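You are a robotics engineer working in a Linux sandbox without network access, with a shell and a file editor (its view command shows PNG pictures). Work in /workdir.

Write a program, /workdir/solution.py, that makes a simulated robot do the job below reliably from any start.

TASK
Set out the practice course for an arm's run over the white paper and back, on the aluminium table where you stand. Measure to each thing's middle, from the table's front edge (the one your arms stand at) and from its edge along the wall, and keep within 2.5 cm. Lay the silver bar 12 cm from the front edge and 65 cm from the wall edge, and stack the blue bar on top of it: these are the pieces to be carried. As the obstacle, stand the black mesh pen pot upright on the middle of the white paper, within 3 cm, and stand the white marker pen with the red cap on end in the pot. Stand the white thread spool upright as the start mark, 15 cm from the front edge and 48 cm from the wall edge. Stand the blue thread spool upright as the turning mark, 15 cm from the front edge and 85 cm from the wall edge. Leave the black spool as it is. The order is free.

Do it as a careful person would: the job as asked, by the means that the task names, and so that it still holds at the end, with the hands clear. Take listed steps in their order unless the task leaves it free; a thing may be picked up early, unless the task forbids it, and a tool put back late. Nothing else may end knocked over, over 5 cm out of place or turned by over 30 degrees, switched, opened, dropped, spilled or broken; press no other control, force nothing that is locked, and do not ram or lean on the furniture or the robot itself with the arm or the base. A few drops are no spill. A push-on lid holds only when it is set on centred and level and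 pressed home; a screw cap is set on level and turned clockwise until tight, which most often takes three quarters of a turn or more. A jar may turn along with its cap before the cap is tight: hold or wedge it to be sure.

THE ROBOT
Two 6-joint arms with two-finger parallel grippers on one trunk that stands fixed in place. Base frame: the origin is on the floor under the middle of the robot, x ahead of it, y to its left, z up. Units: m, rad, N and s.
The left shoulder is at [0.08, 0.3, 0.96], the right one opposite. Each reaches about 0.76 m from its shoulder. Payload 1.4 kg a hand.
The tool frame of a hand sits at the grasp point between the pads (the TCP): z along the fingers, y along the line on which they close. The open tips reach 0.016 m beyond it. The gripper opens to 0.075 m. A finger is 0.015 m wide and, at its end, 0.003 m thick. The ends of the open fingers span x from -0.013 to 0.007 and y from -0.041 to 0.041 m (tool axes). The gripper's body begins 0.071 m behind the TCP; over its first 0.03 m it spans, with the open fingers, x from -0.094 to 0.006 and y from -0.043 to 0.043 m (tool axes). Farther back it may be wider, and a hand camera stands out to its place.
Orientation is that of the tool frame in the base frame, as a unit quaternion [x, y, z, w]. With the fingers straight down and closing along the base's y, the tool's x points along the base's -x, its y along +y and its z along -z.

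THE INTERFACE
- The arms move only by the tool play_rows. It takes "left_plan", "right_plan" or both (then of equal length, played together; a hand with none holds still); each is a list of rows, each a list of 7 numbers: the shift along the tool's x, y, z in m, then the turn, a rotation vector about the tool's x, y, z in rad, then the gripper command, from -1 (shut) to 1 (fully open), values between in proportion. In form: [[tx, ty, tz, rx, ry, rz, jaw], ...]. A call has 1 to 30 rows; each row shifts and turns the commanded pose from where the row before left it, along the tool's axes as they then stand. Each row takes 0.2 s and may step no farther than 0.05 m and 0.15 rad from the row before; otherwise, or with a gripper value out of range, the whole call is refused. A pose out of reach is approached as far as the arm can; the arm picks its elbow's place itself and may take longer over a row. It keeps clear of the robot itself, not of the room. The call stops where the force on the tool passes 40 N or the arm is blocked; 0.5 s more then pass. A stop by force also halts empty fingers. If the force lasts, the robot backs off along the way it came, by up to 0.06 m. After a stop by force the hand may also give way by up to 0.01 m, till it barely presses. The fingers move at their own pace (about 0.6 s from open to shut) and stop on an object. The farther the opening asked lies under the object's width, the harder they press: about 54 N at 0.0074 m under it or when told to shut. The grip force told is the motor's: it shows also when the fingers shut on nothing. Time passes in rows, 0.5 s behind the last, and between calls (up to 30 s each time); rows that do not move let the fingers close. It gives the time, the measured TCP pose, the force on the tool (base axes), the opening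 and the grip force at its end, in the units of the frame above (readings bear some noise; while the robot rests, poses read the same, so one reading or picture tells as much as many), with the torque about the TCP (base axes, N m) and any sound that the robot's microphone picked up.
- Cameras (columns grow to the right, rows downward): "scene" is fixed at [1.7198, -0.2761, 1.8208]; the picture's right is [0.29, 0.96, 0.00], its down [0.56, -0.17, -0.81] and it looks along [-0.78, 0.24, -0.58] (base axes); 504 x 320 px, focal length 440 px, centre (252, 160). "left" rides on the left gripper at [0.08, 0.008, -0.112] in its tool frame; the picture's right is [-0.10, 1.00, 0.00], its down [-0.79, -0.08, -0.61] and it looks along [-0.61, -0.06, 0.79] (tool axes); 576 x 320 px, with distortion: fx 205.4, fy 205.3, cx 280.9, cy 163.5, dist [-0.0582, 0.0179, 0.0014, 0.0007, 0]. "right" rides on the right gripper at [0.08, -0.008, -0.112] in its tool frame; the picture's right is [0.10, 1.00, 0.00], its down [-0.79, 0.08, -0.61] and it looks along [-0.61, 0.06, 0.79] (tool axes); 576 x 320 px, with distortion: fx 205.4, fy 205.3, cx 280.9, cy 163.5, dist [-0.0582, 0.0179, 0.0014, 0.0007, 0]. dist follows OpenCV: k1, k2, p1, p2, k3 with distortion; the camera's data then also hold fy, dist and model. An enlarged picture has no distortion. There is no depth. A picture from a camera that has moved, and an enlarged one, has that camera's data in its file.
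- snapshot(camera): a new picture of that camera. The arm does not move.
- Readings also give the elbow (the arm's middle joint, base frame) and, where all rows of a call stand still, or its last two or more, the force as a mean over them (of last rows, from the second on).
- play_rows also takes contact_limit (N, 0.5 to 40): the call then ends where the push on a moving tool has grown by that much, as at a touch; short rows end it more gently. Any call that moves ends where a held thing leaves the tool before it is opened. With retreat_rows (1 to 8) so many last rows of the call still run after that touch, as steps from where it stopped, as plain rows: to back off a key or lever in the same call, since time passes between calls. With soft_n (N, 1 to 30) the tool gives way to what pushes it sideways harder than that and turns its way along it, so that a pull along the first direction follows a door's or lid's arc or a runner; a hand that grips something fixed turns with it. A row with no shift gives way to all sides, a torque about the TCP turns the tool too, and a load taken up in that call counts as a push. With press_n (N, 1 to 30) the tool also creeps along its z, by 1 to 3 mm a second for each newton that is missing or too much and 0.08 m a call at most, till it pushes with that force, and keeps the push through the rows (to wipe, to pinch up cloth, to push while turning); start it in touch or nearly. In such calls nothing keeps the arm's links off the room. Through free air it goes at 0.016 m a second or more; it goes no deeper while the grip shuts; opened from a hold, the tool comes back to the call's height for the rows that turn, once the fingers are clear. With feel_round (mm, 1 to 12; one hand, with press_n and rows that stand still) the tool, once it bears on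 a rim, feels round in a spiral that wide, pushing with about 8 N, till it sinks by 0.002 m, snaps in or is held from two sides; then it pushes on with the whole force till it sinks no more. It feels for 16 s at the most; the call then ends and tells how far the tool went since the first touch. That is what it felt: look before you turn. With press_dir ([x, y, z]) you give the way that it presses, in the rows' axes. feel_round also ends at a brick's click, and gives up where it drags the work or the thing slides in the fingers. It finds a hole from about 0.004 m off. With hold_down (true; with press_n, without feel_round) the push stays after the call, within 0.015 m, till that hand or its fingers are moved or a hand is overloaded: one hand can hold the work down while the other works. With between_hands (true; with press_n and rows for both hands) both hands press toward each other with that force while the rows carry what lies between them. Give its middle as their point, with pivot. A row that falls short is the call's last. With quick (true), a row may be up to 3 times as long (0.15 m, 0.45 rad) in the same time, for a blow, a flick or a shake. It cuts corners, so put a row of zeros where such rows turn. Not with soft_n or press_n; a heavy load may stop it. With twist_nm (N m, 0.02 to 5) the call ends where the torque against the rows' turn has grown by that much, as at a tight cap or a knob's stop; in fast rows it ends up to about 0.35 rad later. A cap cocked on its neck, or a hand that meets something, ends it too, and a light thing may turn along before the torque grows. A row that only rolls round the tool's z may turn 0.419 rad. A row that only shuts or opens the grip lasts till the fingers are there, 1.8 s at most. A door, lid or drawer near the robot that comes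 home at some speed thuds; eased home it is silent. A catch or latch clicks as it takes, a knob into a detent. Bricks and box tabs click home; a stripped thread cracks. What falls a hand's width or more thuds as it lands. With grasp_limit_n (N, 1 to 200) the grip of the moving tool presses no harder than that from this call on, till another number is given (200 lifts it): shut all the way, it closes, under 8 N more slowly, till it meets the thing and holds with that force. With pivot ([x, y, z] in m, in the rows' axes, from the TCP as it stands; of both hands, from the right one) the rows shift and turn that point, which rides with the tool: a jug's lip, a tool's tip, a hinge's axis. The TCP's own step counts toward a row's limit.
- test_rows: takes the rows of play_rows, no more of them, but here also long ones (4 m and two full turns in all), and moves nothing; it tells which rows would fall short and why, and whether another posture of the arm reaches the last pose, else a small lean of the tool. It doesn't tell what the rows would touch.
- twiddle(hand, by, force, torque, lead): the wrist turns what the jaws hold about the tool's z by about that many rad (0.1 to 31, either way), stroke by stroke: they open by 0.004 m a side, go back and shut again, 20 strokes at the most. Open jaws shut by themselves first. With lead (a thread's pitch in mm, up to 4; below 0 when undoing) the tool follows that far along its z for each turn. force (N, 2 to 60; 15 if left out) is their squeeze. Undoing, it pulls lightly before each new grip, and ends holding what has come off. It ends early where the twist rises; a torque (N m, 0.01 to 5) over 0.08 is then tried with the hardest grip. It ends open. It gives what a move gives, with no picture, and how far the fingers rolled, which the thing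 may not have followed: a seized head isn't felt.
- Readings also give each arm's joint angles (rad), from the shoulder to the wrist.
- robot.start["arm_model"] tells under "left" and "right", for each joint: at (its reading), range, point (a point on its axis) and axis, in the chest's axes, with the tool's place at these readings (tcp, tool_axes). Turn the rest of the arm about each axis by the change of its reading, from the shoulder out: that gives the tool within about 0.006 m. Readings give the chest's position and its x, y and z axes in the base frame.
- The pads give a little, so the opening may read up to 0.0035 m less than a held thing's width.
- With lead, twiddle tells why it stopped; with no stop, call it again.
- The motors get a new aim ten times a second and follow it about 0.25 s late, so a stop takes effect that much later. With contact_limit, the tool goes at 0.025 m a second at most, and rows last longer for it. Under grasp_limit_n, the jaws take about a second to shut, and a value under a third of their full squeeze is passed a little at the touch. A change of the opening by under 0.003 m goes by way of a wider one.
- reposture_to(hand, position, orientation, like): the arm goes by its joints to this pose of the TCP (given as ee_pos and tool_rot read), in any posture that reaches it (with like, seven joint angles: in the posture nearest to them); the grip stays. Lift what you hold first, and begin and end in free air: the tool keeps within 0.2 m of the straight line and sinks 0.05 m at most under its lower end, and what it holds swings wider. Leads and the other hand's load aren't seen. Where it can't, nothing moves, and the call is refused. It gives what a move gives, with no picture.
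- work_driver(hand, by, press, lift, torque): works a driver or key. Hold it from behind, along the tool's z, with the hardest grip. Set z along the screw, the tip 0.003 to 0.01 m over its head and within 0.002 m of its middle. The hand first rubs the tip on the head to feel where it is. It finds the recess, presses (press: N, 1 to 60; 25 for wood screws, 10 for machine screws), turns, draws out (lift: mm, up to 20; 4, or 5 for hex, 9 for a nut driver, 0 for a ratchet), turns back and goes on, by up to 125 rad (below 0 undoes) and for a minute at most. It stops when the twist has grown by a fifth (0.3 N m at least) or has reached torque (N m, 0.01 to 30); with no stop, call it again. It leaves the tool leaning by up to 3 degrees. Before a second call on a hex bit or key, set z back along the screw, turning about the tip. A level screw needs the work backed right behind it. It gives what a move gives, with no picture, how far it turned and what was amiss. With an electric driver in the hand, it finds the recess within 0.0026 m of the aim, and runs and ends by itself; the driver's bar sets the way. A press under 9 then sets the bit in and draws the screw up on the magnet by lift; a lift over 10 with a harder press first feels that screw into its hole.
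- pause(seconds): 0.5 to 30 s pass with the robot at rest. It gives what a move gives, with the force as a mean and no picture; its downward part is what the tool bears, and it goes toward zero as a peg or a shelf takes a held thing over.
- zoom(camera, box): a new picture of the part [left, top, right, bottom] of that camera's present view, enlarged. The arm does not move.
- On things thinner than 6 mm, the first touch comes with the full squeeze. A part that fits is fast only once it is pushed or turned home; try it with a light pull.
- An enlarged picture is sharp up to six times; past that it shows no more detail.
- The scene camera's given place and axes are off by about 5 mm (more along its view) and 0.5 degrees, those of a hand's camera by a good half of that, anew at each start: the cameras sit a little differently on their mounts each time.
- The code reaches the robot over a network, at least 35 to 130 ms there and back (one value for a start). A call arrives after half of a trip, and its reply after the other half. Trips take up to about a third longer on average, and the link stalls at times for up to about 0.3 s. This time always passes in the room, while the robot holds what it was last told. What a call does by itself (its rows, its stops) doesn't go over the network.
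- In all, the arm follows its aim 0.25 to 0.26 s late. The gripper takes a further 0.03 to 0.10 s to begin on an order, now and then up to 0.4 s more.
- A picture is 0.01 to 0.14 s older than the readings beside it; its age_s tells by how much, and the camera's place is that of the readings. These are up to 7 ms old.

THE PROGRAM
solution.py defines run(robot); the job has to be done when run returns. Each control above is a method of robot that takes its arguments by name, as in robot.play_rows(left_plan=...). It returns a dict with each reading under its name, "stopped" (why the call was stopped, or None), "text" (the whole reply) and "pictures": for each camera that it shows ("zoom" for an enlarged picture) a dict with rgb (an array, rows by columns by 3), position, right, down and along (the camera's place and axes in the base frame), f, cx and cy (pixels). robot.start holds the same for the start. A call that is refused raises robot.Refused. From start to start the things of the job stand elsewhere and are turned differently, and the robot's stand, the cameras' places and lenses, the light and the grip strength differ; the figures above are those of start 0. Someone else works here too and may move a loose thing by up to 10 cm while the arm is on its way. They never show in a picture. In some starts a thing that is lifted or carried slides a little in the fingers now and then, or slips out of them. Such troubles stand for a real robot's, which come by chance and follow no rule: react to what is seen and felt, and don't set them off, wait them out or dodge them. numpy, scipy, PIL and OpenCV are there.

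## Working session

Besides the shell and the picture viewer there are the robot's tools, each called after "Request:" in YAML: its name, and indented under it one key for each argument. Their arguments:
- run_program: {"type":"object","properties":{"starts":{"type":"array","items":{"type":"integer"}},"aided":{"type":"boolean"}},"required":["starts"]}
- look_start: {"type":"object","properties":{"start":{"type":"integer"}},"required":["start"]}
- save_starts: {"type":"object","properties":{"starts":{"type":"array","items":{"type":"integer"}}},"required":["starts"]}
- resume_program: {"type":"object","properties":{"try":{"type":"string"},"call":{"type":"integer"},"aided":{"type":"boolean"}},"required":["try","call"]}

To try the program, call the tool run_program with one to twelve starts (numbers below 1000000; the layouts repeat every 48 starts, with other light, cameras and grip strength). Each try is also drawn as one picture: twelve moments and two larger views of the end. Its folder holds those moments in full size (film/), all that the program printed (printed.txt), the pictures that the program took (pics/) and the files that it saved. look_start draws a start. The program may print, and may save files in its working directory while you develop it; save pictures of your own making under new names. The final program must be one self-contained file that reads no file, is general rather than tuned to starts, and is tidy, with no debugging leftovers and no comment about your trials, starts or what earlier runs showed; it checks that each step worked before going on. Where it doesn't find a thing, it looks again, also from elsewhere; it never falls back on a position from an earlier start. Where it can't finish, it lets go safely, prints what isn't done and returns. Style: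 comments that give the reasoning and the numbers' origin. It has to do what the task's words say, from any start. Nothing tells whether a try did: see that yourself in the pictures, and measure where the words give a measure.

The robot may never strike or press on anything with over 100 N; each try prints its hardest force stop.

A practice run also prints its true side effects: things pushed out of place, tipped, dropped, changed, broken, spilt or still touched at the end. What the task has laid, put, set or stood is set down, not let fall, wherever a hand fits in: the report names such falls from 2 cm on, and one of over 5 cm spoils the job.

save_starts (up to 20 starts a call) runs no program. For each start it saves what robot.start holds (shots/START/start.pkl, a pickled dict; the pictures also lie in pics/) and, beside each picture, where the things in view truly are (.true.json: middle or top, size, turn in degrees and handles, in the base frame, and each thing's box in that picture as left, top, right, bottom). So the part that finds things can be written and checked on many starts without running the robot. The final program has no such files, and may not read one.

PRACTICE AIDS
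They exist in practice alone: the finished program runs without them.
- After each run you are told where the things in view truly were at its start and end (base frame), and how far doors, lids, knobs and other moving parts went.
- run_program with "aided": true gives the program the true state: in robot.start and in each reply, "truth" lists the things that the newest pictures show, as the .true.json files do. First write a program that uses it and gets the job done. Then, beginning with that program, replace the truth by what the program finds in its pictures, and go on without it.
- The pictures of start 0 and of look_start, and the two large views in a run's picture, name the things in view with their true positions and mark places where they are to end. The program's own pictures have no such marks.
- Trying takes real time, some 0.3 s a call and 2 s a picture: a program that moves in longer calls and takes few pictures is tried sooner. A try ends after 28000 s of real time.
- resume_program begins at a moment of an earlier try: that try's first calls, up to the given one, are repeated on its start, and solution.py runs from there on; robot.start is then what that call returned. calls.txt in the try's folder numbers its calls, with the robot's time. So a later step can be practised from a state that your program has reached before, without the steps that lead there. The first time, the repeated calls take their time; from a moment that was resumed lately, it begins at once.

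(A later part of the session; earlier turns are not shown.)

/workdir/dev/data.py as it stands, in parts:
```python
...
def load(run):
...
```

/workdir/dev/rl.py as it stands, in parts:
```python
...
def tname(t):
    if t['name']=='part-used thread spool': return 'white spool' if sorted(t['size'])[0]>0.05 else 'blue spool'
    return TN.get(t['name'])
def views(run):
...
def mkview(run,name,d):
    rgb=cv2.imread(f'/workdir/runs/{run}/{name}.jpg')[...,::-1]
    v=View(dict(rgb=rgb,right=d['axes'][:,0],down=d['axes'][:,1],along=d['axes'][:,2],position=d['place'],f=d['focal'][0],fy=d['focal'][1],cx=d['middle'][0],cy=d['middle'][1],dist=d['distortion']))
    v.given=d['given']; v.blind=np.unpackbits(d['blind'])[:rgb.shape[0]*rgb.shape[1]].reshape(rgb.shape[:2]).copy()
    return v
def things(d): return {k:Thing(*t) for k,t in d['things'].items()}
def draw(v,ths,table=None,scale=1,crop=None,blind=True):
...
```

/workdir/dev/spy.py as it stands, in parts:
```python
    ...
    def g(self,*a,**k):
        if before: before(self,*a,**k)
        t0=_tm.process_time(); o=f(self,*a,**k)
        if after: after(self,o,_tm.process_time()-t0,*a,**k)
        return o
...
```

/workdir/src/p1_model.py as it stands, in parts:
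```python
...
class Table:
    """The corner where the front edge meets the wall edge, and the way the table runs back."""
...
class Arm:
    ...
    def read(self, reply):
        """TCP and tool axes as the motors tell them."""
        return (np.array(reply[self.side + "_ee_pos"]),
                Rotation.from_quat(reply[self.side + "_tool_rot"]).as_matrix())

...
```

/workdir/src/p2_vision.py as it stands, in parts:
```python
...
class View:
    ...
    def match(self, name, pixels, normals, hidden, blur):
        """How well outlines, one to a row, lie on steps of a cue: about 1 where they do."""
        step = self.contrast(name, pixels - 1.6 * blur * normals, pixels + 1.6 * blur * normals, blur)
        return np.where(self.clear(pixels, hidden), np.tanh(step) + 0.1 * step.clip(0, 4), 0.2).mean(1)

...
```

```bash
cd /workdir && cat > /tmp/a.py <<'E'
import pickle,sys,glob,numpy as np
from scipy.spatial.transform import Rotation as R
np.set_printoptions(precision=1,suppress=True,linewidth=200)
for run in sorted(glob.glob('runs/012_*')):
    L=pickle.load(open(run+'/log.pkl','rb')); rd={}; ref={}
    for n,tool,k,o,P in L:
        if tool=='play_rows': rd=o
        if tool=='snapshot':
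            s=k['camera']; p=P[s]; T=R.from_quat(rd[s+'_tool_rot']).as_matrix()
            pos=T.T@(np.array(p['position'])-rd[s+'_ee_pos']); ax=T.T@np.stack([p['right'],p['down'],p['along']],1)
            if s not in ref: ref[s]=pos,ax
            d=1000*(pos-ref[s][0]); a=np.degrees(R.from_matrix(ax@ref[s][1].T).as_rotvec())
            if np.linalg.norm(d)>1.5 or np.linalg.norm(a)>.4: print(run,n,s,d,a,p.get('age_s'),np.round(rd[s+'_joint angles'],2).tolist())
E
python3 /tmp/a.py
```

```text
runs/012_start0 8 left [-0.9  2.2 -0.3] [ 0.1 -0.1  0. ] 0.026 [-0.09, 0.3, 0.0, 1.27, 1.37, 1.18, -1.08]
runs/012_start0 14 left [-0.8  1.5 -0.1] [ 0.1 -0.1 -0. ] 0.041 [0.63, 0.32, 0.0, 1.27, 1.14, 1.61, 0.06]
runs/012_start0 205 left [ 0.   2.2 -0.8] [-0.  -0.1 -0.1] 0.053 [-0.04, 0.48, 0.0, 1.54, 1.19, 1.38, -1.99]
runs/012_start0 212 left [ 0.1  2.1 -0.6] [-0.  -0.2 -0. ] 0.051 [-0.04, 0.5, 0.0, 1.62, 1.09, 1.38, -1.98]
runs/012_start0 234 left [-1.   1.2 -0.1] [-0.  -0.1  0. ] 0.036 [0.68, 0.73, 0.0, 0.83, 1.14, 1.54, 0.01]
runs/012_start0 243 left [-0.9  1.5  0. ] [ 0.1 -0.1  0. ] 0.036 [0.67, 0.77, 0.0, 1.05, 0.87, 1.54, 0.01]
runs/012_start0 331 left [-0.4  1.4  0.6] [ 0.  -0.  -0.1] 0.037 [0.52, 0.1, 0.0, 1.92, 0.07, 1.46, -0.04]
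runs/012_start0 335 left [-0.1  1.7  0.4] [ 0.1 -0.1 -0. ] 0.055 [0.53, 0.32, 0.0, 1.92, -0.15, 1.45, -0.03]
runs/012_start11 106 left [ 1.4  0.4 -0.6] [-0.1  0.1  0.2] 0.107 [0.66, 0.14, 0.0, 2.09, 0.14, 2.06, 0.5]
runs/012_start11 179 left [-0.2  0.1  1. ] [ 0.7 -0.3  0.1] 0.11 [0.74, 0.83, 0.0, 0.93, 0.24, 1.72, 0.1]
runs/012_start11 301 left [ 1.4 -0.7 -0.3] [ 0.1 -0.  -0.1] 0.106 [0.87, 0.76, 0.0, 1.19, 0.9, 1.34, -0.63]
runs/012_start13 8 left [-0.4  2.1  0.5] [ 0.2  0.1 -0. ] 0.033 [-0.1, 0.29, 0.0, 1.29, 1.36, 1.18, -1.07]
runs/012_start13 10 left [-0.2  1.2  1.2] [ 0.2 -0.1  0.1] 0.026 [0.26, 0.34, 0.0, 1.34, 0.78, 1.53, -0.04]
runs/012_start13 14 left [-0.5  1.2  0.6] [ 0.  -0.1 -0. ] 0.046 [0.63, 0.32, 0.0, 1.25, 1.15, 1.6, 0.06]
runs/012_start13 164 left [-0.2  1.7  0.4] [ 0.1 -0.1 -0. ] 0.04 [0.84, 0.76, 0.0, 0.83, 0.98, 1.58, 0.06]
runs/012_start13 169 left [-0.7  1.8  0.8] [ 0.2 -0.  -0. ] 0.037 [0.85, 0.83, 0.0, 0.98, 0.75, 1.59, 0.08]
runs/012_start13 353 left [-0.7  1.3  0.8] [ 0.1 -0.1  0. ] 0.033 [0.32, 0.44, 0.0, 1.63, 0.58, 1.54, -0.02]
runs/012_start13 360 left [-0.5  1.6  0.9] [ 0.2 -0.  -0. ] 0.022 [0.32, 0.46, 0.0, 1.72, 0.45, 1.54, -0.01]
runs/012_start13 390 left [-0.6  1.3  0.7] [ 0.2 -0.1 -0. ] 0.054 [0.33, 0.67, 0.0, 1.02, 1.12, 1.56, -0.0]
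runs/012_start13 411 left [0.7 1.3 1.4] [ 0.1 -0.   0.1] 0.035 [0.32, 0.45, 0.0, 1.65, -0.68, 1.58, 0.05]
runs/012_start13 427 left [0.9 0.9 1.3] [ 0.2 -0.   0.1] 0.033 [0.32, 0.67, 0.0, 1.84, -1.1, 1.58, 0.05]
runs/012_start15 8 left [ 1.4 -1.1 -0.9] [-0.1  0.  -0.1] 0.035 [-0.09, 0.29, 0.0, 1.28, 1.36, 1.18, -1.07]
runs/012_start15 183 left [ 2.4 -0.9  1. ] [-0.1  0.3 -0.1] 0.044 [0.62, 0.74, 0.0, 0.82, 1.1, 1.58, -0.03]
runs/012_start15 188 left [ 1.3 -0.5 -0.8] [-0.1  0.1  0.1] 0.038 [0.62, 0.78, 0.0, 1.04, 0.82, 1.58, -0.02]
runs/012_start15 309 left [ 0.6 -0.8 -1.2] [-0.   0.1 -0. ] 0.028 [0.56, 0.16, 0.0, 1.79, 0.17, 1.52, -0.08]
runs/012_start15 317 left [ 1.  -0.6 -1.1] [0.  0.1 0. ] 0.022 [0.56, 0.36, 0.0, 1.82, -0.06, 1.52, -0.08]
runs/012_start15 462 left [ 1.  -0.7 -1.1] [-0.   0.   0.1] 0.016 [-0.14, 0.03, 0.0, 2.3, 0.14, 0.91, -0.76]
runs/012_start15 469 left [ 1.2 -0.7 -1.4] [-0.1  0.1  0.1] 0.013 [-0.15, 0.11, 0.0, 2.38, -0.04, 0.9, -0.74]
runs/012_start15 504 left [ 1.7 -1.1 -0.6] [-0.1  0.1 -0.1] 0.038 [0.21, 0.58, 0.0, 1.19, 1.18, 1.48, -0.62]
runs/012_start15 513 left [ 1.3 -0.9 -0.5] [0.  0.1 0. ] 0.038 [0.21, 0.64, 0.0, 1.4, 0.9, 1.48, -0.61]
runs/012_start16 8 left [ 2.   0.8 -0.4] [ 0.1 -0.  -0.2] 0.038 [-0.09, 0.29, 0.0, 1.29, 1.35, 1.18, -1.07]
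runs/012_start16 14 left [ 1.4  0.8 -0. ] [ 0.1 -0.  -0.1] 0.032 [0.63, 0.32, 0.0, 1.25, 1.15, 1.6, 0.06]
runs/012_start16 70 left [ 2.2  0.4 -0.6] [ 0.1  0.  -0. ] 0.033 [-0.3, 0.53, 0.0, 1.46, 1.29, 1.34, -1.91]
runs/012_start16 77 left [ 2.6  0.4 -0.7] [ 0.1 -0.  -0.1] 0.02 [-0.3, 0.56, 0.0, 1.54, 1.17, 1.34, -1.91]
runs/012_start16 220 left [ 1.6  0.9 -0.2] [ 0.1 -0.  -0.1] 0.035 [0.8, 0.78, 0.0, 0.78, 1.1, 1.58, -0.04]
runs/012_start16 225 left [ 1.6  0.6 -0.3] [ 0.1 -0.  -0.1] 0.023 [0.8, 0.83, 0.0, 0.99, 0.85, 1.58, -0.04]
runs/012_start16 337 left [ 1.8  0.9 -0.2] [ 0.1 -0.  -0.1] 0.023 [0.69, 0.4, 0.0, 1.78, 0.06, 1.66, 0.02]
runs/012_start16 352 left [ 1.4  1.1 -0.1] [ 0.1  0.1 -0.1] 0.037 [0.39, 0.89, 0.0, 0.86, 0.49, 1.65, 0.02]
runs/012_start16 358 left [1.6 1.  0.2] [ 0.1 -0.  -0.1] 0.019 [0.39, 0.89, 0.0, 0.96, 0.38, 1.66, 0.01]
runs/012_start16 472 left [1.6 0.8 0. ] [ 0.2 -0.  -0.1] 0.035 [0.31, 0.54, 0.0, 1.53, -0.53, 1.59, -0.02]
runs/012_start16 488 left [1.3 1.3 0.2] [ 0.2  0.1 -0.1] 0.043 [0.31, 0.76, 0.0, 1.73, -0.98, 1.58, -0.02]
runs/012_start16 508 left [ 1.7  0.4 -1.2] [ 0.1 -0.  -0.2] 0.05 [-0.07, 0.35, 0.0, 1.2, 1.43, 1.21, -1.08]
runs/012_start16 514 left [ 1.3  0.9 -0.5] [ 0.1  0.1 -0. ] 0.047 [0.62, 0.38, 0.0, 1.18, 1.22, 1.62, 0.02]
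runs/012_start17 9 left [-2.3  0.4  0.6] [ 0.  -0.1  0.1] 0.128 [-0.09, 0.3, 0.0, 1.27, 1.37, 1.18, -1.07]
runs/012_start17 11 left [-1.5 -0.1  1. ] [ 0.  -0.2  0.1] 0.118 [0.26, 0.33, 0.0, 1.34, 0.77, 1.53, -0.04]
runs/012_start17 15 left [-1.6  0.1  0.4] [ 0. -0.  0.] 0.106 [0.63, 0.32, 0.0, 1.25, 1.14, 1.6, 0.07]
runs/012_start17 63 left [-1.4 -0.2  0.5] [ 0.1 -0.1 -0.1] 0.116 [0.27, 0.54, 0.0, 1.43, 0.72, 1.52, -0.11]
runs/012_start17 141 left [-0.9 -0.1 -1.2] [ 0.1  0.  -0.2] 0.121 [0.19, 1.09, 0.0, 0.45, 1.06, 2.44, 1.02]
runs/012_start17 163 left [2.9 1.2 0.9] [-0.1  0.3  0.3] 0.106 [0.2, 1.09, 0.0, 0.46, 1.07, 2.44, 1.03]
runs/012_start17 197 left [-1.2 -0.6 -0.8] [ 0.2  0.  -0.1] 0.103 [0.22, 0.87, 0.0, 0.78, 1.0, 2.14, 0.91]
runs/012_start17 248 left [-1.4 -0.4  0.2] [ 0.  -0.  -0.1] 0.113 [0.09, 0.41, 0.0, 1.74, 0.64, 1.58, 0.05]
runs/012_start17 291 left [-1.2  0.2  1.1] [-0.   0.   0.1] 0.126 [0.79, 0.74, 0.0, 0.82, 0.96, 1.57, 0.02]
runs/012_start17 300 left [-1.6  0.3  0.5] [ 0.  -0.1  0. ] 0.103 [0.78, 0.82, 0.0, 1.0, 0.71, 1.57, 0.02]
runs/012_start17 387 left [-1.5  0.3  0.7] [-0.  -0.1 -0. ] 0.108 [0.55, 0.03, 0.0, 1.98, -0.01, 1.49, -0.05]
runs/012_start17 392 left [-1.2  0.3  0.9] [-0.  -0.2 -0. ] 0.096 [0.54, 0.26, 0.0, 2.0, -0.25, 1.49, -0.04]
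runs/012_start17 482 left [-3.2  0.4 -1.6] [ 0.1 -0.6  0.1] 0.118 [0.29, 0.88, 0.0, 0.68, 1.23, 1.53, -0.1]
runs/012_start18 8 left [-0.  -1.6 -0.4] [-0. -0. -0.] 0.049 [-0.09, 0.29, 0.0, 1.28, 1.36, 1.18, -1.07]
runs/012_start18 180 left [ 0.3 -1.5 -0.2] [-0.  -0.1 -0. ] 0.027 [0.88, 0.72, 0.0, 0.87, 1.0, 1.54, 0.06]
runs/012_start18 607 left [ 0.3 -1.4  0.7] [0.  0.1 0. ] 0.026 [0.27, 0.63, 0.0, 1.1, 1.21, 1.45, -0.47]
runs/012_start18 613 left [ 0.2 -1.7 -0.2] [-0.1 -0.1 -0.1] 0.037 [0.27, 0.68, 0.0, 1.29, 1.0, 1.46, -0.45]
runs/012_start18 639 left [ 0.1 -1.5  0.1] [0.1 0.  0.1] 0.043 [0.22, 0.46, 0.0, 1.38, 0.97, 1.37, -0.49]
runs/012_start18 669 left [ 0.4 -1.5  0.3] [ 0.  -0.2  0. ] 0.037 [0.26, 0.6, 0.0, 1.16, 1.13, 1.41, -0.45]
runs/012_start18 710 left [ 0.7 -1.5  0. ] [ 0.  -0.1 -0. ] 0.044 [0.29, 0.73, 0.0, 1.19, 1.04, 1.46, -0.44]
runs/012_start19 531 left [-0.9  1.4 -0.1] [0.  0.2 0.2] 0.086 [0.81, 0.75, 0.0, 1.22, 1.03, 1.38, -0.81]
runs/012_start19 544 left [0.2 0.4 0.7] [0.  0.1 0.5] 0.087 [0.23, 0.47, 0.0, 1.63, -0.57, 1.57, -0.05]
runs/012_start19 561 left [-0.  -0.   0.5] [0.  0.1 0.4] 0.091 [0.23, 0.71, 0.0, 1.84, -1.04, 1.57, -0.04]
runs/012_start2 8 left [-1.5  1.   0.9] [-0.1 -0.1 -0. ] 0.028 [-0.09, 0.29, 0.0, 1.29, 1.36, 1.18, -1.07]
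runs/012_start2 14 left [-1.3  0.6  0.5] [-0.1 -0.   0.1] 0.041 [0.63, 0.32, 0.0, 1.25, 1.15, 1.61, 0.06]
runs/012_start2 47 left [-0.8  3.   0.4] [-0.1  0.   0. ] 0.021 [0.51, 0.7, 0.0, 1.01, 1.48, 1.49, -1.7]
runs/012_start2 53 left [-0.8  2.7  0.1] [-0.1  0.   0. ] 0.025 [0.52, 0.72, 0.0, 1.29, 1.18, 1.5, -1.69]
runs/012_start2 67 left [-1.7  0.9  0.5] [-0.2  0.  -0. ] 0.035 [0.29, 0.64, 0.0, 1.31, 1.16, 1.54, -0.49]
runs/012_start2 74 left [-1.6  1.2  0.5] [-0.1 -0.   0.1] 0.047 [0.29, 0.66, 0.0, 1.39, 1.06, 1.54, -0.49]
runs/012_start2 217 left [-1.2  1.1  1. ] [-0.1 -0.   0.1] 0.05 [0.63, 0.76, 0.0, 0.81, 1.08, 1.57, -0.01]
runs/012_start2 222 left [-1.1  1.   0.6] [-0.1 -0.  -0.1] 0.021 [0.63, 0.82, 0.0, 1.01, 0.82, 1.58, -0.0]
runs/012_start2 329 left [-0.5  0.7  1.6] [ 0.  -0.1 -0. ] 0.023 [0.61, 0.07, 0.0, 2.03, -0.06, 1.71, 0.06]
runs/012_start2 335 left [-1.   1.   1.1] [0.  0.  0.1] 0.03 [0.59, 0.31, 0.0, 2.01, -0.29, 1.69, 0.05]
runs/012_start2 445 left [-1.2  1.1  1. ] [-0.1  0.   0. ] 0.017 [-0.11, -0.14, 0.0, 2.3, 0.39, 0.92, -0.69]
runs/012_start2 449 left [-1.1  1.1  0.9] [-0.1  0.   0.1] 0.042 [-0.03, 0.08, 0.0, 2.41, 0.0, 0.98, -0.6]
runs/012_start2 463 left [-0.8  1.   1.2] [-0.1 -0.1  0. ] 0.035 [-0.02, 0.0, 0.0, 2.35, 0.13, 1.0, -0.59]
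runs/012_start2 470 left [-1.1  1.4  1.1] [-0.1 -0.   0. ] 0.024 [-0.02, 0.11, 0.0, 2.39, -0.02, 0.98, -0.59]
runs/012_start2 500 left [-0.7  0.9  1.3] [-0.1 -0.   0. ] 0.023 [-0.1, -0.11, 0.0, 2.27, 0.37, 0.92, -0.68]
runs/012_start2 507 left [-1.2  1.   1.3] [-0.2  0.   0.1] 0.021 [-0.02, 0.11, 0.0, 2.37, 0.02, 0.98, -0.61]
runs/012_start2 521 left [-1.3  1.4  1. ] [-0.1 -0.   0. ] 0.044 [-0.02, 0.01, 0.0, 2.34, 0.14, 1.0, -0.59]
runs/012_start2 528 left [-1.3  0.7  1.2] [-0.   0.1  0.1] 0.044 [-0.02, 0.1, 0.0, 2.4, -0.01, 0.98, -0.58]
runs/012_start2 558 left [-1.  1.  1.] [-0.  -0.1 -0. ] 0.018 [-0.09, -0.13, 0.0, 2.3, 0.37, 0.94, -0.67]
runs/012_start2 562 left [-1.   1.1  1.4] [-0.1 -0.1  0. ] 0.03 [-0.01, 0.1, 0.0, 2.4, 0.0, 0.99, -0.59]
runs/012_start2 577 left [-1.   1.2  1.3] [-0.  -0.1  0. ] 0.02 [-0.02, 0.01, 0.0, 2.34, 0.13, 1.0, -0.59]
runs/012_start2 584 left [-1.1  1.4  1.1] [0. 0. 0.] 0.019 [-0.02, 0.1, 0.0, 2.41, -0.03, 0.98, -0.58]
runs/012_start2 614 left [-1.   1.1  1.3] [0.  0.1 0. ] 0.045 [-0.09, -0.12, 0.0, 2.29, 0.37, 0.94, -0.67]
runs/012_start2 618 left [-1.3  1.1  1. ] [-0.   0.   0.1] 0.041 [-0.01, 0.1, 0.0, 2.39, 0.0, 1.0, -0.59]
runs/012_start2 632 left [-1.1  1.   1.2] [-0.  0. -0.] 0.018 [-0.02, 0.01, 0.0, 2.34, 0.14, 0.99, -0.59]
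runs/012_start2 639 left [-0.9  0.8  1.2] [0.1 0.  0. ] 0.018 [-0.02, 0.09, 0.0, 2.4, -0.0, 0.98, -0.59]
runs/012_start2 669 left [-0.7  1.1  1.4] [-0.  -0.1 -0. ] 0.036 [-0.1, -0.13, 0.0, 2.29, 0.39, 0.93, -0.69]
runs/012_start2 673 left [-1.   1.   1.1] [-0.2  0.   0. ] 0.029 [-0.03, 0.1, 0.0, 2.39, 0.02, 0.97, -0.61]
runs/012_start2 687 left [-0.8  1.   1.3] [-0.  -0.1 -0. ] 0.036 [-0.02, 0.01, 0.0, 2.34, 0.13, 0.99, -0.59]
runs/012_start2 694 left [-0.8  1.1  1.3] [-0.  -0.1  0.1] 0.048 [-0.02, 0.1, 0.0, 2.4, -0.02, 0.98, -0.58]
runs/012_start2 724 left [-1.   1.2  1.2] [-0. -0. -0.] 0.041 [-0.09, -0.12, 0.0, 2.28, 0.38, 0.94, -0.68]
runs/012_start2 728 left [-0.8  1.   1. ] [-0. -0. -0.] 0.033 [-0.02, 0.11, 0.0, 2.38, 0.02, 0.99, -0.61]
runs/012_start2 742 left [-1.  1.  1.] [-0.2 -0.   0. ] 0.05 [-0.02, 0.01, 0.0, 2.34, 0.13, 1.0, -0.59]
runs/012_start2 749 left [-1.1  1.3  0.8] [-0.1  0.   0.1] 0.039 [-0.02, 0.1, 0.0, 2.4, -0.02, 0.98, -0.58]
runs/012_start2 779 left [-0.7  1.2  1. ] [-0. -0.  0.] 0.021 [-0.09, -0.12, 0.0, 2.28, 0.37, 0.93, -0.68]
runs/012_start2 783 left [-1.1  1.5  1. ] [-0.1 -0.1  0. ] 0.026 [-0.01, 0.11, 0.0, 2.37, 0.02, 0.98, -0.62]
runs/012_start2 805 left [-1.1  0.9  1.2] [-0.1 -0.1  0. ] 0.034 [-0.03, 0.1, 0.0, 2.4, -0.03, 0.97, -0.59]
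runs/012_start2 835 left [-1.2  0.9  1.3] [-0.1 -0.1 -0. ] 0.043 [-0.1, -0.11, 0.0, 2.29, 0.37, 0.93, -0.68]
runs/012_start2 840 left [-1.   1.2  1. ] [-0.1 -0.   0. ] 0.024 [-0.02, 0.1, 0.0, 2.38, 0.01, 0.98, -0.6]
runs/012_start2 843 left [-1.1  1.3  1.1] [-0.1 -0.   0.1] 0.018 [-0.01, 0.04, 0.0, 2.31, 0.14, 0.99, -0.6]
runs/012_start20 8 left [-0.4  1.4  0.3] [ 0.2  0.1 -0. ] 0.039 [-0.09, 0.3, 0.0, 1.27, 1.37, 1.18, -1.07]
runs/012_start20 162 left [-0.4  1.1  1. ] [ 0.2  0.  -0. ] 0.032 [0.19, 0.31, 0.0, 1.94, 0.46, 1.46, -0.15]
runs/012_start20 332 left [-0.4  1.4  0.9] [0.1 0.2 0. ] 0.037 [0.83, 0.32, 0.0, 2.0, -0.32, 1.62, 0.07]
runs/012_start20 459 left [-1.2  1.7 -0. ] [ 0.2  0.4 -0.1] 0.047 [-0.28, 0.56, 0.0, 1.42, 1.27, 1.12, -1.84]
runs/012_start20 466 left [-0.4  1.6  0.3] [0.1 0.2 0. ] 0.039 [-0.28, 0.59, 0.0, 1.48, 1.18, 1.12, -1.84]
runs/012_start20 552 left [-0.6  1.4  0.3] [ 0.1  0.2 -0.1] 0.027 [-0.11, 0.29, 0.0, 1.29, 1.35, 1.16, -1.06]
runs/012_start7 8 left [-1.9  0.5  0.3] [-0.  0. -0.] 0.047 [-0.09, 0.29, 0.0, 1.28, 1.36, 1.19, -1.06]
runs/012_start7 14 left [-1.7  0.   0. ] [0.3 0.1 0.2] 0.021 [0.63, 0.33, 0.0, 1.25, 1.14, 1.61, 0.07]
runs/012_start7 86 left [-1.6 -0.2  0.4] [ 0.1 -0.   0.1] 0.037 [-0.02, 0.77, 0.0, 0.96, 0.84, 1.34, -0.37]
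runs/012_start7 134 left [-0.3 -0.4  1.4] [-0.   0.4 -0.1] 0.023 [0.85, 0.65, 0.0, 0.97, 0.98, 1.58, 0.0]
runs/012_start7 139 left [-1.9  0.3  0.5] [ 0.  -0.  -0.1] 0.016 [0.84, 0.75, 0.0, 1.13, 0.73, 1.59, 0.0]
runs/012_start7 183 left [-1.6  0.3  0.6] [ 0.  -0.  -0.1] 0.032 [0.61, 0.74, 0.0, 0.95, 0.49, 1.53, -0.04]
runs/012_start7 189 left [-1.5  0.3  0.5] [ 0.  0. -0.] 0.02 [0.63, 0.92, 0.0, 0.91, 0.34, 1.54, -0.04]
runs/012_start7 280 left [-1.5  0.4  0.1] [ 0.  -0.1  0. ] 0.031 [0.03, 0.97, 0.0, 0.52, 1.5, 1.49, -0.55]
runs/012_start7 286 left [-1.5  0.4  0.3] [ 0.1 -0.  -0.1] 0.042 [0.04, 0.9, 0.0, 0.94, 1.14, 1.5, -0.56]
runs/012_start7 302 left [-1.6  0.3 -0.3] [-0.   0.  -0.1] 0.034 [0.04, 0.92, 0.0, 0.79, 1.27, 1.5, -0.56]
runs/012_start7 308 left [-1.5  0.3  0.1] [-0.1 -0.  -0. ] 0.035 [0.04, 0.89, 0.0, 0.96, 1.12, 1.5, -0.56]
runs/012_start7 348 left [-1.5  0.3  0. ] [-0.   0.1 -0.1] 0.036 [0.1, 0.42, 0.0, 1.48, 0.97, 1.6, 0.01]
runs/012_start7 398 left [-1.4  0.2  0.7] [ 0.   0.1 -0.1] 0.015 [-0.37, 0.09, 0.0, 2.08, 0.39, 0.9, -0.76]
runs/012_start7 414 left [-1.5  0.3  0.9] [ 0.   0.1 -0.1] 0.034 [-0.54, 0.32, 0.0, 1.92, 0.62, 0.75, -1.21]
runs/012_start7 421 left [-1.4  0.5  0.8] [ 0.  0. -0.] 0.015 [-0.54, 0.37, 0.0, 1.99, 0.49, 0.73, -1.19]
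runs/012_start7 444 left [-0.4  1.6  0.4] [ 0.1  0.  -0.1] 0.025 [-0.65, 0.29, 0.0, 1.79, 0.99, 1.16, 1.73]
runs/012_start7 450 left [0.2 1.9 0.2] [-0. -0. -0.] 0.022 [-0.59, 0.4, 0.0, 1.96, 0.7, 1.16, 1.77]
runs/012_start8 408 left [ 1.6 -0.3 -0.9] [-0.2  0.1  0. ] 0.042 [-0.32, 0.5, 0.0, 1.52, 1.28, 1.78, 2.0]
runs/012_start8 444 left [-0.1  1.4  0.7] [ 0.  -0.   0.1] 0.028 [-0.45, 0.29, 0.0, 1.76, 0.88, 0.87, -1.18]
```

```bash
cd /workdir && cat > /tmp/a.py <<'E'
exec(open('/workdir/dev/rl.py').read())
run='012_start17'; ims=[]
for n,name,d,tr in views(run):
    if n in (141,163):
        v=mkview(run,name,d); T=things(d); ims.append(draw(v,T.values(),Table(*d['table']),1.5,None,False))
cv2.imwrite('/tmp/x.png',np.vstack(ims))
E
python3 /tmp/a.py
```

```text
(no output)
```

View /tmp/x.png

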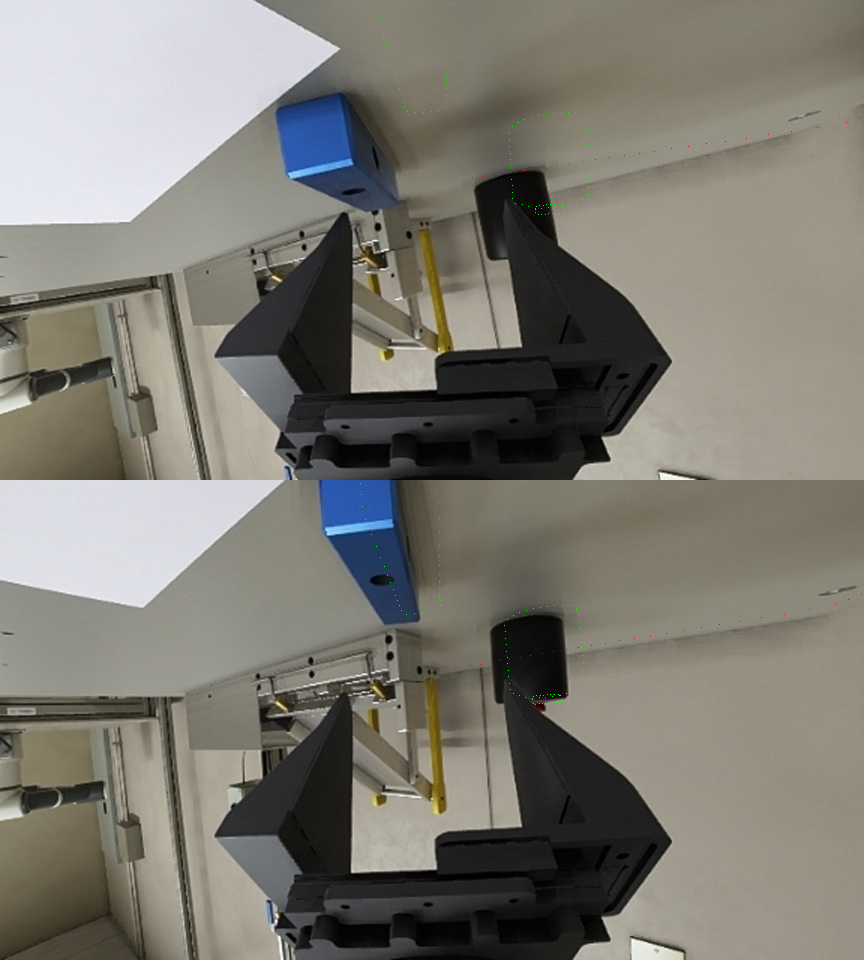

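```bash
cd /workdir && cat > /tmp/a.py <<'E'
exec(open('/workdir/dev/rl.py').read())
run='012_start17'; ims=[]
for n,name,d,tr in views(run):
    if n in (140,162):
        v=mkview(run,name,d); T=things(d); ims.append(draw(v,T.values(),None,1.5,(np.array([.62,.27,.97]),300),True))
cv2.imwrite('/tmp/x.png',np.hstack(ims))
E
python3 /tmp/a.py
```

```text
(no output)
```

View /tmp/x.png

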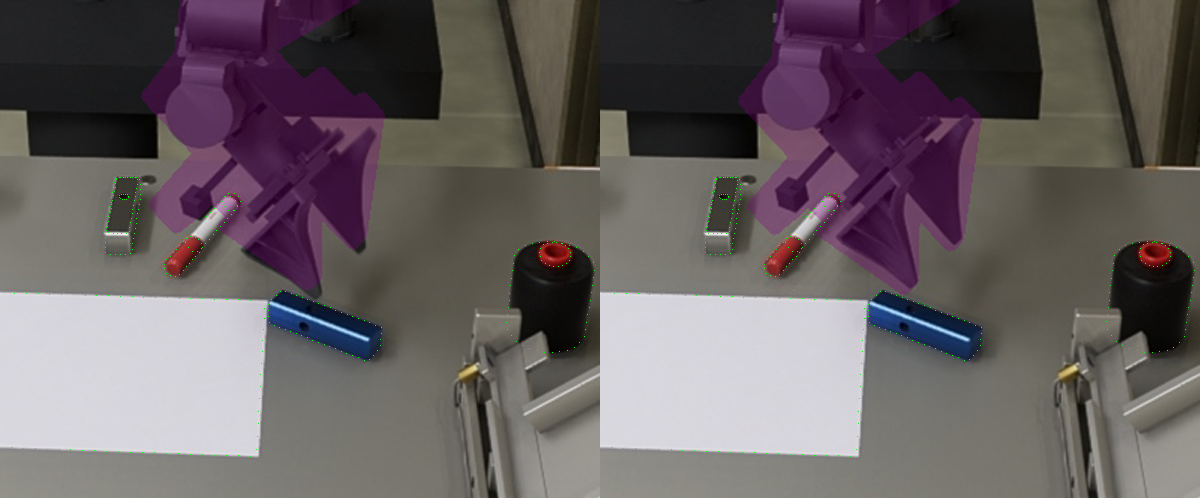

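```bash
cd /workdir && cat > dev/t20.py <<'E'
"""how well do repeated go's settle, by posture"""
import pickle,sys,glob,re,numpy as np
rows=[]
for run in sorted(sum([glob.glob('runs/%s_*'%a) for a in sys.argv[1:]],[])):
    L={x[0]:x for x in pickle.load(open(run+'/log.pkl','rb')) if x[1]=='play_rows'}; last=None
    for l in open(run+'/dbg.txt'):
        m=re.match(r'  #(\d+) (.) go (\[.*?\] y\S+ t\S+) err\(.*?\)\[(.*?)\].* w([\d.]+) g(\d+) (.*)',l)
        if not m: continue
        n=int(m[1]); e=np.array(m[4].split(),float); s='left' if m[2]=='l' else 'right'; q=L[n][3][s+'_joint angles']
        if 'CL' in m[7] or 'stopped' in m[7]: last=None; continue
        rep=last is not None and last[0]==m[3]
        rows.append((run[5:],n,q[3]-.24,abs(q[5]-np.pi/2),rep,e[2],last[1][2] if rep else 0,np.linalg.norm(e),len(L[n][2][s+'_plan']),int(m[6])))
        last=m[3],e
A=np.array([r[2:] for r in rows],float)
print('bend side  n  first:rms p95 | repeats n rms p95 flips')
for b0,b1 in ((0,.35),(.35,.5),(.5,.65),(.65,.9),(.9,1.3),(1.3,3)):
    for s0,s1 in ((0,.2),(.2,.45),(.45,.7),(.7,2)):
        k=(A[:,0]>=b0)&(A[:,0]<b1)&(A[:,1]>=s0)&(A[:,1]<s1); f=k&(A[:,2]==0); r=k&(A[:,2]==1)
        if f.sum(): print(f"{b0:.2f} {s0:.2f} {f.sum():4d} {np.sqrt((A[f,5]**2).mean()):5.1f} {np.percentile(A[f,5],95):5.1f} | {r.sum():4d}",*( [f"{np.sqrt((A[r,5]**2).mean()):5.1f} {np.percentile(A[r,5],95):5.1f}",((A[r,3]*A[r,4]<0)&(abs(A[r,3])>6)).sum()] if r.sum() else []))
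for r in rows:
    if r[4] and r[7]>9: print(r[0],r[1],'bend %.2f side %.2f'%r[2:4],'up %.0f after %.0f norm %.0f rows %d g%d'%r[5:])
E
python3 dev/t20.py 012 | grep -v start17
```

```text
bend side  n  first:rms p95 | repeats n rms p95 flips
0.00 0.00    9  12.5  17.5 |   11   5.8  10.7 2
0.00 0.20    5  12.7  21.4 |   15   7.2  12.8 4
0.00 0.45    1  38.1  38.1 |    3  28.1  28.5 3
0.00 0.70    4   8.8  10.3 |    6   8.6  14.0 2
0.35 0.00   21   9.5  16.9 |   10   4.7   8.3 0
0.35 0.20   13   9.1  16.0 |   14   5.8  10.9 0
0.35 0.45    5  12.6  17.3 |    2   5.0   5.6 0
0.35 0.70    1   3.3   3.3 |    3  13.3  15.4 2
0.50 0.00   62   8.5  18.9 |   55   5.3   9.2 2
0.50 0.20   47  11.6  23.2 |   38   6.8  13.5 3
0.50 0.45   15   8.1  15.2 |   15   5.2   9.8 2
0.50 0.70    3  11.7  17.8 |    2  11.8  15.1 1
0.65 0.00  195   6.1  11.7 |   93   4.1   7.1 1
0.65 0.20   63   8.3  17.8 |   34   4.6   9.8 0
0.65 0.45   14   7.7  16.1 |    5   4.9   8.2 0
0.65 0.70    6   9.1  15.7 |    3   6.0   8.0 0
0.90 0.00  369   8.5  17.6 |  161   7.6  20.1 1
0.90 0.20  108   7.4  17.3 |   36   8.7  20.6 1
0.90 0.45    8   7.9  12.4 |    7   3.5   5.3 0
0.90 0.70    1  13.7  13.7 |    1   0.6   0.6 0
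1.30 0.00  423   8.5  20.0 |  132   2.5   4.3 0
1.30 0.20   92   8.7  19.6 |   31   2.6   4.7 0
1.30 0.45  146   8.1  16.5 |   62   2.0   3.7 0
1.30 0.70   14   6.6  11.5 |    4   2.6   3.3 0
012_start0 51 bend 0.52 side 0.31 up -11 after -23 norm 13 rows 3 g53
012_start11 50 bend 0.66 side 0.30 up -12 after -17 norm 12 rows 3 g55
012_start11 187 bend 0.27 side 0.13 up -12 after -8 norm 13 rows 2 g55
012_start11 333 bend 0.82 side 0.04 up 11 after 11 norm 13 rows 18 g55
012_start13 232 bend 0.22 side 0.23 up 10 after -2 norm 10 rows 2 g55
012_start13 233 bend 0.24 side 0.23 up -9 after 10 norm 9 rows 2 g55
012_start13 234 bend 0.25 side 0.23 up -11 after -9 norm 11 rows 2 g55
012_start13 256 bend 0.65 side 0.26 up -9 after -10 norm 9 rows 2 g0
012_start16 113 bend 0.55 side 0.36 up -13 after -23 norm 13 rows 3 g58
012_start16 282 bend 0.60 side 0.08 up -10 after -13 norm 10 rows 2 g59
012_start18 287 bend 1.39 side 0.04 up -9 after -17 norm 9 rows 3 g58
012_start18 542 bend 0.60 side 0.49 up -10 after 17 norm 10 rows 3 g58
012_start18 578 bend 1.19 side 0.15 up 20 after 22 norm 20 rows 6 g0
012_start18 579 bend 1.18 side 0.16 up 19 after 20 norm 19 rows 6 g0
012_start18 580 bend 1.17 side 0.16 up 13 after 19 norm 13 rows 5 g0
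012_start18 584 bend 1.13 side 0.16 up -21 after -22 norm 21 rows 4 g0
012_start18 585 bend 1.10 side 0.14 up -19 after -21 norm 19 rows 4 g0
012_start18 586 bend 1.10 side 0.14 up -18 after -19 norm 18 rows 3 g0
012_start18 610 bend 1.06 side 0.11 up 20 after 22 norm 21 rows 6 g0
012_start18 611 bend 1.06 side 0.11 up 19 after 20 norm 19 rows 6 g0
012_start18 612 bend 1.05 side 0.11 up 14 after 19 norm 14 rows 5 g0
012_start18 616 bend 1.01 side 0.11 up -21 after -22 norm 21 rows 4 g0
012_start18 617 bend 1.00 side 0.11 up -20 after -21 norm 20 rows 4 g0
012_start18 618 bend 0.99 side 0.11 up -16 after -20 norm 17 rows 3 g0
012_start18 642 bend 1.29 side 0.22 up 20 after 22 norm 21 rows 6 g0
012_start18 643 bend 1.30 side 0.23 up 19 after 20 norm 20 rows 6 g0
012_start18 644 bend 1.29 side 0.22 up 13 after 19 norm 14 rows 5 g0
012_start18 648 bend 1.25 side 0.21 up -20 after -22 norm 21 rows 4 g0
012_start18 649 bend 1.24 side 0.21 up -19 after -20 norm 19 rows 4 g0
012_start18 650 bend 1.23 side 0.21 up -18 after -19 norm 23 rows 3 g0
012_start18 672 bend 1.09 side 0.16 up 20 after 22 norm 20 rows 6 g0
012_start18 673 bend 1.09 side 0.16 up 19 after 20 norm 19 rows 6 g0
012_start18 674 bend 1.10 side 0.17 up -6 after 19 norm 13 rows 5 g0
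012_start18 678 bend 1.06 side 0.16 up -25 after -26 norm 25 rows 4 g0
012_start18 679 bend 1.04 side 0.14 up -18 after -25 norm 19 rows 4 g0
012_start18 707 bend 0.97 side 0.11 up 20 after 22 norm 20 rows 6 g0
012_start18 708 bend 0.95 side 0.11 up 19 after 20 norm 19 rows 6 g0
012_start18 709 bend 0.95 side 0.11 up 16 after 19 norm 16 rows 5 g0
012_start18 713 bend 0.91 side 0.11 up -23 after -24 norm 23 rows 4 g1
012_start18 714 bend 0.90 side 0.11 up -21 after -23 norm 21 rows 4 g0
012_start18 715 bend 0.87 side 0.11 up -14 after -21 norm 15 rows 4 g0
012_start19 49 bend 0.66 side 0.25 up -9 after -23 norm 10 rows 3 g60
012_start19 94 bend 0.80 side 0.30 up -9 after -16 norm 10 rows 3 g60
012_start19 188 bend 0.48 side 0.13 up -9 after -18 norm 9 rows 3 g60
012_start19 361 bend 0.79 side 0.18 up -9 after -11 norm 9 rows 2 g60
012_start2 110 bend 0.52 side 0.35 up -14 after -20 norm 14 rows 3 g58
012_start2 165 bend 0.50 side 0.35 up -12 after -19 norm 12 rows 3 g58
012_start20 54 bend 0.54 side 0.36 up -10 after -22 norm 11 rows 3 g54
012_start20 109 bend 0.60 side 0.30 up -12 after -17 norm 13 rows 3 g53
012_start20 278 bend 0.60 side 0.05 up -9 after -13 norm 9 rows 2 g53
012_start7 49 bend 0.58 side 0.31 up -14 after -18 norm 14 rows 3 g57
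012_start7 141 bend 0.80 side 0.02 up -11 after -10 norm 11 rows 2 g57
012_start8 58 bend 0.46 side 0.37 up -9 after -27 norm 10 rows 3 g60
012_start8 281 bend 0.32 side 0.23 up -17 after 24 norm 17 rows 3 g60
```

```bash
cd /workdir && awk '/#27[1-9] |#2[89][0-9] |#30[0-9] /' runs/012_start7/dbg.txt | cut -c1-170; cat > /tmp/a.py <<'E'
exec(open('/workdir/dev/rl.py').read())
import sys
for run in sorted(glob.glob('runs/012_*')):
    L=pickle.load(open(run+'/log.pkl','rb')); last={}; grip={}
    for n,tool,k,o,_ in L:
        if tool=='play_rows': rd=o
        if tool in('zoom','snapshot'):
            for t in o.get('truth',[]):
                nm=tname(t)
                if not nm: continue
                c=np.array(t['centre'])
                if nm in last and np.linalg.norm(c-last[nm][1])>.006 and not any(x[1]=='play_rows' and last[nm][0]<x[0]<=n+0 and max(x[3]['left_grasp_force'],x[3]['right_grasp_force'])>20 and min(np.linalg.norm(np.array(x[3][s+'_ee_pos'])-p) for s in('left','right') for p in (c,last[nm][1]))<.07 for x in L) and not (max(rd['left_grasp_force'],rd['right_grasp_force'])>20 and min(np.linalg.norm(np.array(rd[s+'_ee_pos'])-c) for s in('left','right'))<.07):
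                    print(run,nm,last[nm][0],n,last[nm][1],c,'%.0f mm'%(1000*np.linalg.norm(c-last[nm][1])),last[nm][2],t.get('yaw'))
                last[nm]=n,c,t.get('yaw')
E
python3 /tmp/a.py | cut -c1-150
```

```text
#271 MAP 0s paper(0.350,0.644) black s(0.287,0.250) blue sp(0.150,0.849) blue ba(0.115,0.651,1,top) silver (0.117,0.649,179) marker(0.188,0.423,146) white s(0.142,0.481) 
#271 MOVE 1s left marker(0.188,0.423,146) -> marker(0.150,0.360,-45) tilt 10/10 way 2 h3
  #272 l go [0.454 0.336 1.038] y-12 t12 err(ahead,side,up)[-2.4  1.2  3.9] [0.5 0.4] F[-7.8  0.  -6.2] w49.8 g0  
  #273 l go [0.537 0.297 0.944] y-34 t10 err(ahead,side,up)[1.  0.8 1.9] [0.3 0.4] F[-8.   0.9 -2.6] w49.8 g0  
  #280 aim corr [-0.7 -1.   0. ] -0.5
  #281 l go [0.54  0.294 0.899] y-34 t10 err(ahead,side,up)[-1.9 -1.1 -8.9] [-0.2 -1.4] F[ 1.4  1.  -1. ] w49.8 g0  
  #282 l go [0.54  0.294 0.899] y-34 t10 err(ahead,side,up)[ 0.5 -0.1 -1.2] [-0.2  0.1] F[10.9  1.1  2.3] w49.8 g0  
  #283 l go [0.542 0.292 0.869] y-34 t10 err(ahead,side,up)[1.3 1.2 7.4] [-0.3  0.8] F[ 4.  -0.4  1.4] w49.8 g0  
  #284 l go [0.542 0.292 0.869] y-34 t10 err(ahead,side,up)[0.2 0.3 1. ] [-0.3  0.5] F[-6.1  0.4  0.1] w49.8 g0  
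  #285 l fingers 0.000 -> w15.6 grip 57.1 z0.8702 F[-3.6  0.3  0.5]
  #286 PEEK gripped off(ahead,side,up) [-3.4  0.8 -0.7] {'yaw': 146.0, 'tilt': 1, 'foot_top_z': [0.85, 0.868]}
  #287 l go [0.542 0.292 0.897] y-34 t10 err(ahead,side,up)[-0.5 -0.7  1.1] [0.2 0.1] F[-8.6  0.8 -2.2] w15.6 g57  
  #288 l go [0.476 0.398 0.898] y15 t10 err(ahead,side,up)[ 0.1 -5.  -6.6] [-1.  -1.5] F[ 6.3  0.3 -0.2] w15.6 g57  
  #289 l go [0.412 0.504 0.897] y64 t10 err(ahead,side,up)[-0.2  0.5 -0.4] [0.4 0.1] F[ 1.5  0.8 -0.3] w15.6 g57  
  #289 l go [0.412 0.504 0.897] y64 t10 err(ahead,side,up)[-0.2  0.5 -0.4] [0.4 0.1] F[ 1.5  0.8 -0.3] w15.6 g57  
  #290 l go [0.423 0.424 0.897] y135 t10 err(ahead,side,up)[ 4.3 -1.7 -0.5] [0.2 0.7] F[-1.8  0.2 -1.9] w15.6 g57  
  #291 l go [0.423 0.424 0.897] y135 t10 err(ahead,side,up)[ 0.5 -0.3  0.1] [0.3 0.2] F[-0.1  1.3 -0.6] w15.6 g57  
  #298 l go [0.423 0.424 0.897] y135 t10 err(ahead,side,up)[-0.4 -0.3 -0.1] [0.2 0.2] F[ 2.6  1.4 -0.5] w15.6 g56  
  #299 l go [0.412 0.504 0.897] y64 t10 err(ahead,side,up)[-4.2 -1.1  4.5] [-0.   0.2] F[-4.2 -3.  -1.3] w15.6 g57  
  #300 l go [0.476 0.396 0.899] y15 t10 err(ahead,side,up)[1.9 2.8 1.3] [0.3 0.5] F[-0.5  0.4  0.7] w15.6 g57  
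  #301 l go [0.542 0.292 0.897] y-34 t10 err(ahead,side,up)[-0.   0.7  2.5] [-0.   0.3] F[-14.2   1.5  -4.1] w15.6 g57  
  #301 l go [0.542 0.292 0.897] y-34 t10 err(ahead,side,up)[-0.   0.7  2.5] [-0.   0.3] F[-14.2   1.5  -4.1] w15.6 g57  
  #302 PEEK above off(ahead,side,up) [-3.6  1.4 -0.2] {'yaw': 146.0, 'tilt': 1, 'foot_top_z': [0.88, 0.898]}
  #303 l go [0.542 0.293 0.89 ] y-34 t10 err(ahead,side,up)[ 0.1 -0.5 -0.9] [-0.  -0.3] F[2.  0.8 1. ] w15.6 g57  CL
  #304 l go [0.542 0.293 0.879] y-34 t10 err(ahead,side,up)[ 0.1 -0.7 -3.8] [-0.2 -0.2] F[10.7  0.2  1.9] w15.6 g57  CL
  #305 l go [0.542 0.293 0.865] y-34 t10 err(ahead,side,up)[ 1.  -0.5  5.2] [-0.2  0.1] F[ 6.7 -0.8  4.7] w15.6 g57  CL
  #306 l go [0.542 0.293 0.86 ] y-34 t10 err(ahead,side,up)[ 0.4 -0.1  9.4] [-0.1  0.7] F[ 9.7 -0.4  8.2] w15.6 g57  CL
  #307 l go [0.543 0.292 0.874] y-34 t11 err(ahead,side,up)[-0.4  0.4 -4.6] [ 0.1 -0.1] F[-9.2 -0.4 -0.8] w15.6 g57  
  #307 LOWERED 0.4
  #308 PEEK lowered off(ahead,side,up) [-1.8  0.   0.1] {'yaw': 146.0, 'tilt': 0, 'foot_top_z': [0.85, 0.868]}
  #309 l fingers 0.050 -> w50.3 grip 0.0 z0.8700 F[ 1.6 -0.8  0.9]
runs/012_start0 paper 348 354 [0.713 0.102 0.85 ] [0.725 0.111 0.85 ] 15 mm None None
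runs/012_start11 paper 199 208 [0.668 0.101 0.85 ] [0.662 0.104 0.85 ] 7 mm None None
runs/012_start11 pot 208 216 [0.665 0.102 0.907] [0.67  0.092 0.899] 14 mm -163.0 -148.0
runs/012_start11 marker 359 366 [0.669 0.094 0.922] [0.684 0.1   0.919] 16 mm 38.0 28.0
runs/012_start13 marker 427 434 [0.661 0.107 0.922] [0.674 0.103 0.92 ] 14 mm -15.0 -17.0
runs/012_start15 pot 252 259 [ 0.7   -0.186  0.9  ] [ 0.487 -0.013  0.908] 275 mm 103.0 145.0
runs/012_start15 marker 549 556 [0.721 0.154 0.922] [0.737 0.148 0.919] 17 mm -9.0 -17.0
runs/012_start17 pot 366 373 [ 0.479 -0.002  0.903] [0.477 0.002 0.899] 6 mm -41.0 -40.0
runs/012_start17 marker 489 497 [0.511 0.177 0.859] [0.725 0.098 1.052] 299 mm -22.0 -14.0
runs/012_start17 marker 520 528 [0.729 0.094 0.922] [0.741 0.091 0.92 ] 13 mm -15.0 -16.0
runs/012_start18 paper 298 302 [0.667 0.101 0.85 ] [0.674 0.098 0.85 ] 8 mm None None
runs/012_start18 blue bar 419 432 [0.436 0.087 0.887] [0.446 0.073 0.886] 17 mm -90.0 -93.0
runs/012_start18 silver bar 437 444 [0.431 0.09  0.862] [0.425 0.1   0.862] 12 mm -90.0 -87.0
runs/012_start18 marker 450 458 [0.409 0.173 0.875] [0.408 0.174 0.858] 17 mm -23.0 -25.0
runs/012_start18 marker 472 476 [0.408 0.174 0.858] [0.429 0.24  0.858] 69 mm -25.0 -65.0
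runs/012_start18 silver bar 639 645 [0.463 0.179 0.862] [0.472 0.172 0.862] 11 mm -113.0 -113.0
runs/012_start18 silver bar 669 675 [0.472 0.172 0.862] [0.475 0.163 0.862] 9 mm -113.0 159.0
runs/012_start19 marker 561 569 [0.652 0.154 0.922] [0.672 0.149 0.919] 21 mm -13.0 -14.0
runs/012_start2 pot 302 309 [ 0.475 -0.007  0.908] [ 0.475 -0.008  0.899] 9 mm 4.0 2.0
runs/012_start20 pot 357 366 [0.723 0.043 0.904] [0.728 0.041 0.899] 7 mm -156.0 -157.0
runs/012_start7 white spool 271 274 [0.452 0.266 0.895] [0.386 0.31  0.898] 79 mm 138.0 150.0
runs/012_start7 white spool 274 275 [0.386 0.31  0.898] [0.379 0.313 0.895] 8 mm 150.0 150.0
runs/012_start7 white spool 275 276 [0.379 0.313 0.895] [0.372 0.314 0.896] 7 mm 150.0 150.0
runs/012_start8 marker 541 549 [0.65  0.104 0.922] [0.667 0.099 0.919] 18 mm -22.0 -19.0
```

```bash
cd /workdir && cat > dev/t21.py <<'E'
"""slides in the fingers, from PEEKs"""
import sys,glob,re,numpy as np
for run in sorted(sum([glob.glob('runs/%s_*'%a) for a in sys.argv[1:]],[])):
    g=None
    for l in open(run+'/dbg.txt'):
        if ' MOVE ' in l: mv=l.split(' ',3)[3].strip(); g=None
        m=re.match(r'  #(\d+) PEEK (\w+) off\(.*?\) \[(.*?)\] (.*)',l)
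        if m:
            e=np.array(m[3].split(),float); d=eval(m[4])
            if m[2]=='gripped': g=e,d
            if m[2]=='above' and g and (np.linalg.norm(e-g[0])>6 or np.linalg.norm(e)>10): print(run[5:],m[1],mv.split('(')[0],mv.split('tilt')[1][:7],g[0],'->',e,'tilt',g[1].get('tilt'),d.get('tilt'))
E
python3 dev/t21.py 012
```

```text
012_start0 113 left blue ba  50/50  [ -9.1 -16.    2.3] -> [-10.6 -15.7   3.5] tilt 0 1
012_start0 205 left marker  10/10  [-1.4 -1.7  0.4] -> [2.  3.5 0.7] tilt 2 3
012_start13 411 left marker  15/95  [-3.9 -0.1  0.3] -> [-2.9  0.  -7.5] tilt 0 80
012_start15 271 right pot  50/50  [-3.4 -2.2 -1.8] -> [  5.8  -2.9 -17.3] tilt 2 3
012_start15 533 left marker  10/90  [ 2.5 -2.9  2. ] -> [-5.  -1.2  1.8] tilt 0 80
012_start16 297 right pot  65/65  [-1.1  3.  -0.9] -> [  4.1   1.6 -16.1] tilt 1 2
012_start16 352 left pot  55/55  [-2.4 -2.6  2. ] -> [ 4.8 -2.6 -1. ] tilt 2 6
012_start16 410 right blue sp  20/20  [ 1.8 -0.6  2.3] -> [  1.9  -2.8 -31.2] tilt 0 2
012_start17 114 left silver   55/55  [-3.9 -0.7  1.4] -> [ 0.9 -1.8 -2.4] tilt 0 1
012_start17 217 left blue ba  40/40  [-3.3 -8.3  4.4] -> [  0.2 -12.2   1.9] tilt 0 1
012_start17 316 left white s  30/30  [-3.5 -2.3  3.9] -> [ -2.2  -2.8 -17. ] tilt 0 3
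012_start17 408 left pot  60/60  [ 1.9 -0.4  2.3] -> [-6.3 -0.9  2.2] tilt 1 1
012_start17 503 left marker  15/95  [-4.3 -1.1 -1.9] -> [-1.7 -0.   3.4] tilt 0 80
012_start18 444 left marker  25/25  [-85.1  -0.4   1. ] -> [-84.   -2.5  11.4] tilt 23 33
012_start18 496 left blue ba  35/35  [-22.2  25.2   1.7] -> [-22.2  24.8   1.6] tilt 90 91
012_start19 544 left marker  15/95  [ 1.5 -2.8  2.6] -> [-4.8 -5.7  2.4] tilt 36 82
012_start2 409 right blue sp  25/25  [2.8 0.9 2. ] -> [ 3.4  0.5 -5.4] tilt 0 1
012_start20 123 left blue ba  50/50  [-11.4 -22.9  -1. ] -> [ -9.8 -21.5  -3.2] tilt 0 4
012_start20 292 right pot  40/40  [-2.3 -0.3  3.5] -> [  4.9  -0.6 -13.9] tilt 1 3
012_start20 351 left pot  65/65  [-4.2 -6.  -1.4] -> [ 7.4 -5.6 -4.1] tilt 1 7
012_start8 524 left marker  15/95  [4.8 0.3 0.6] -> [-0.7  1.3  5.8] tilt 0 80
```

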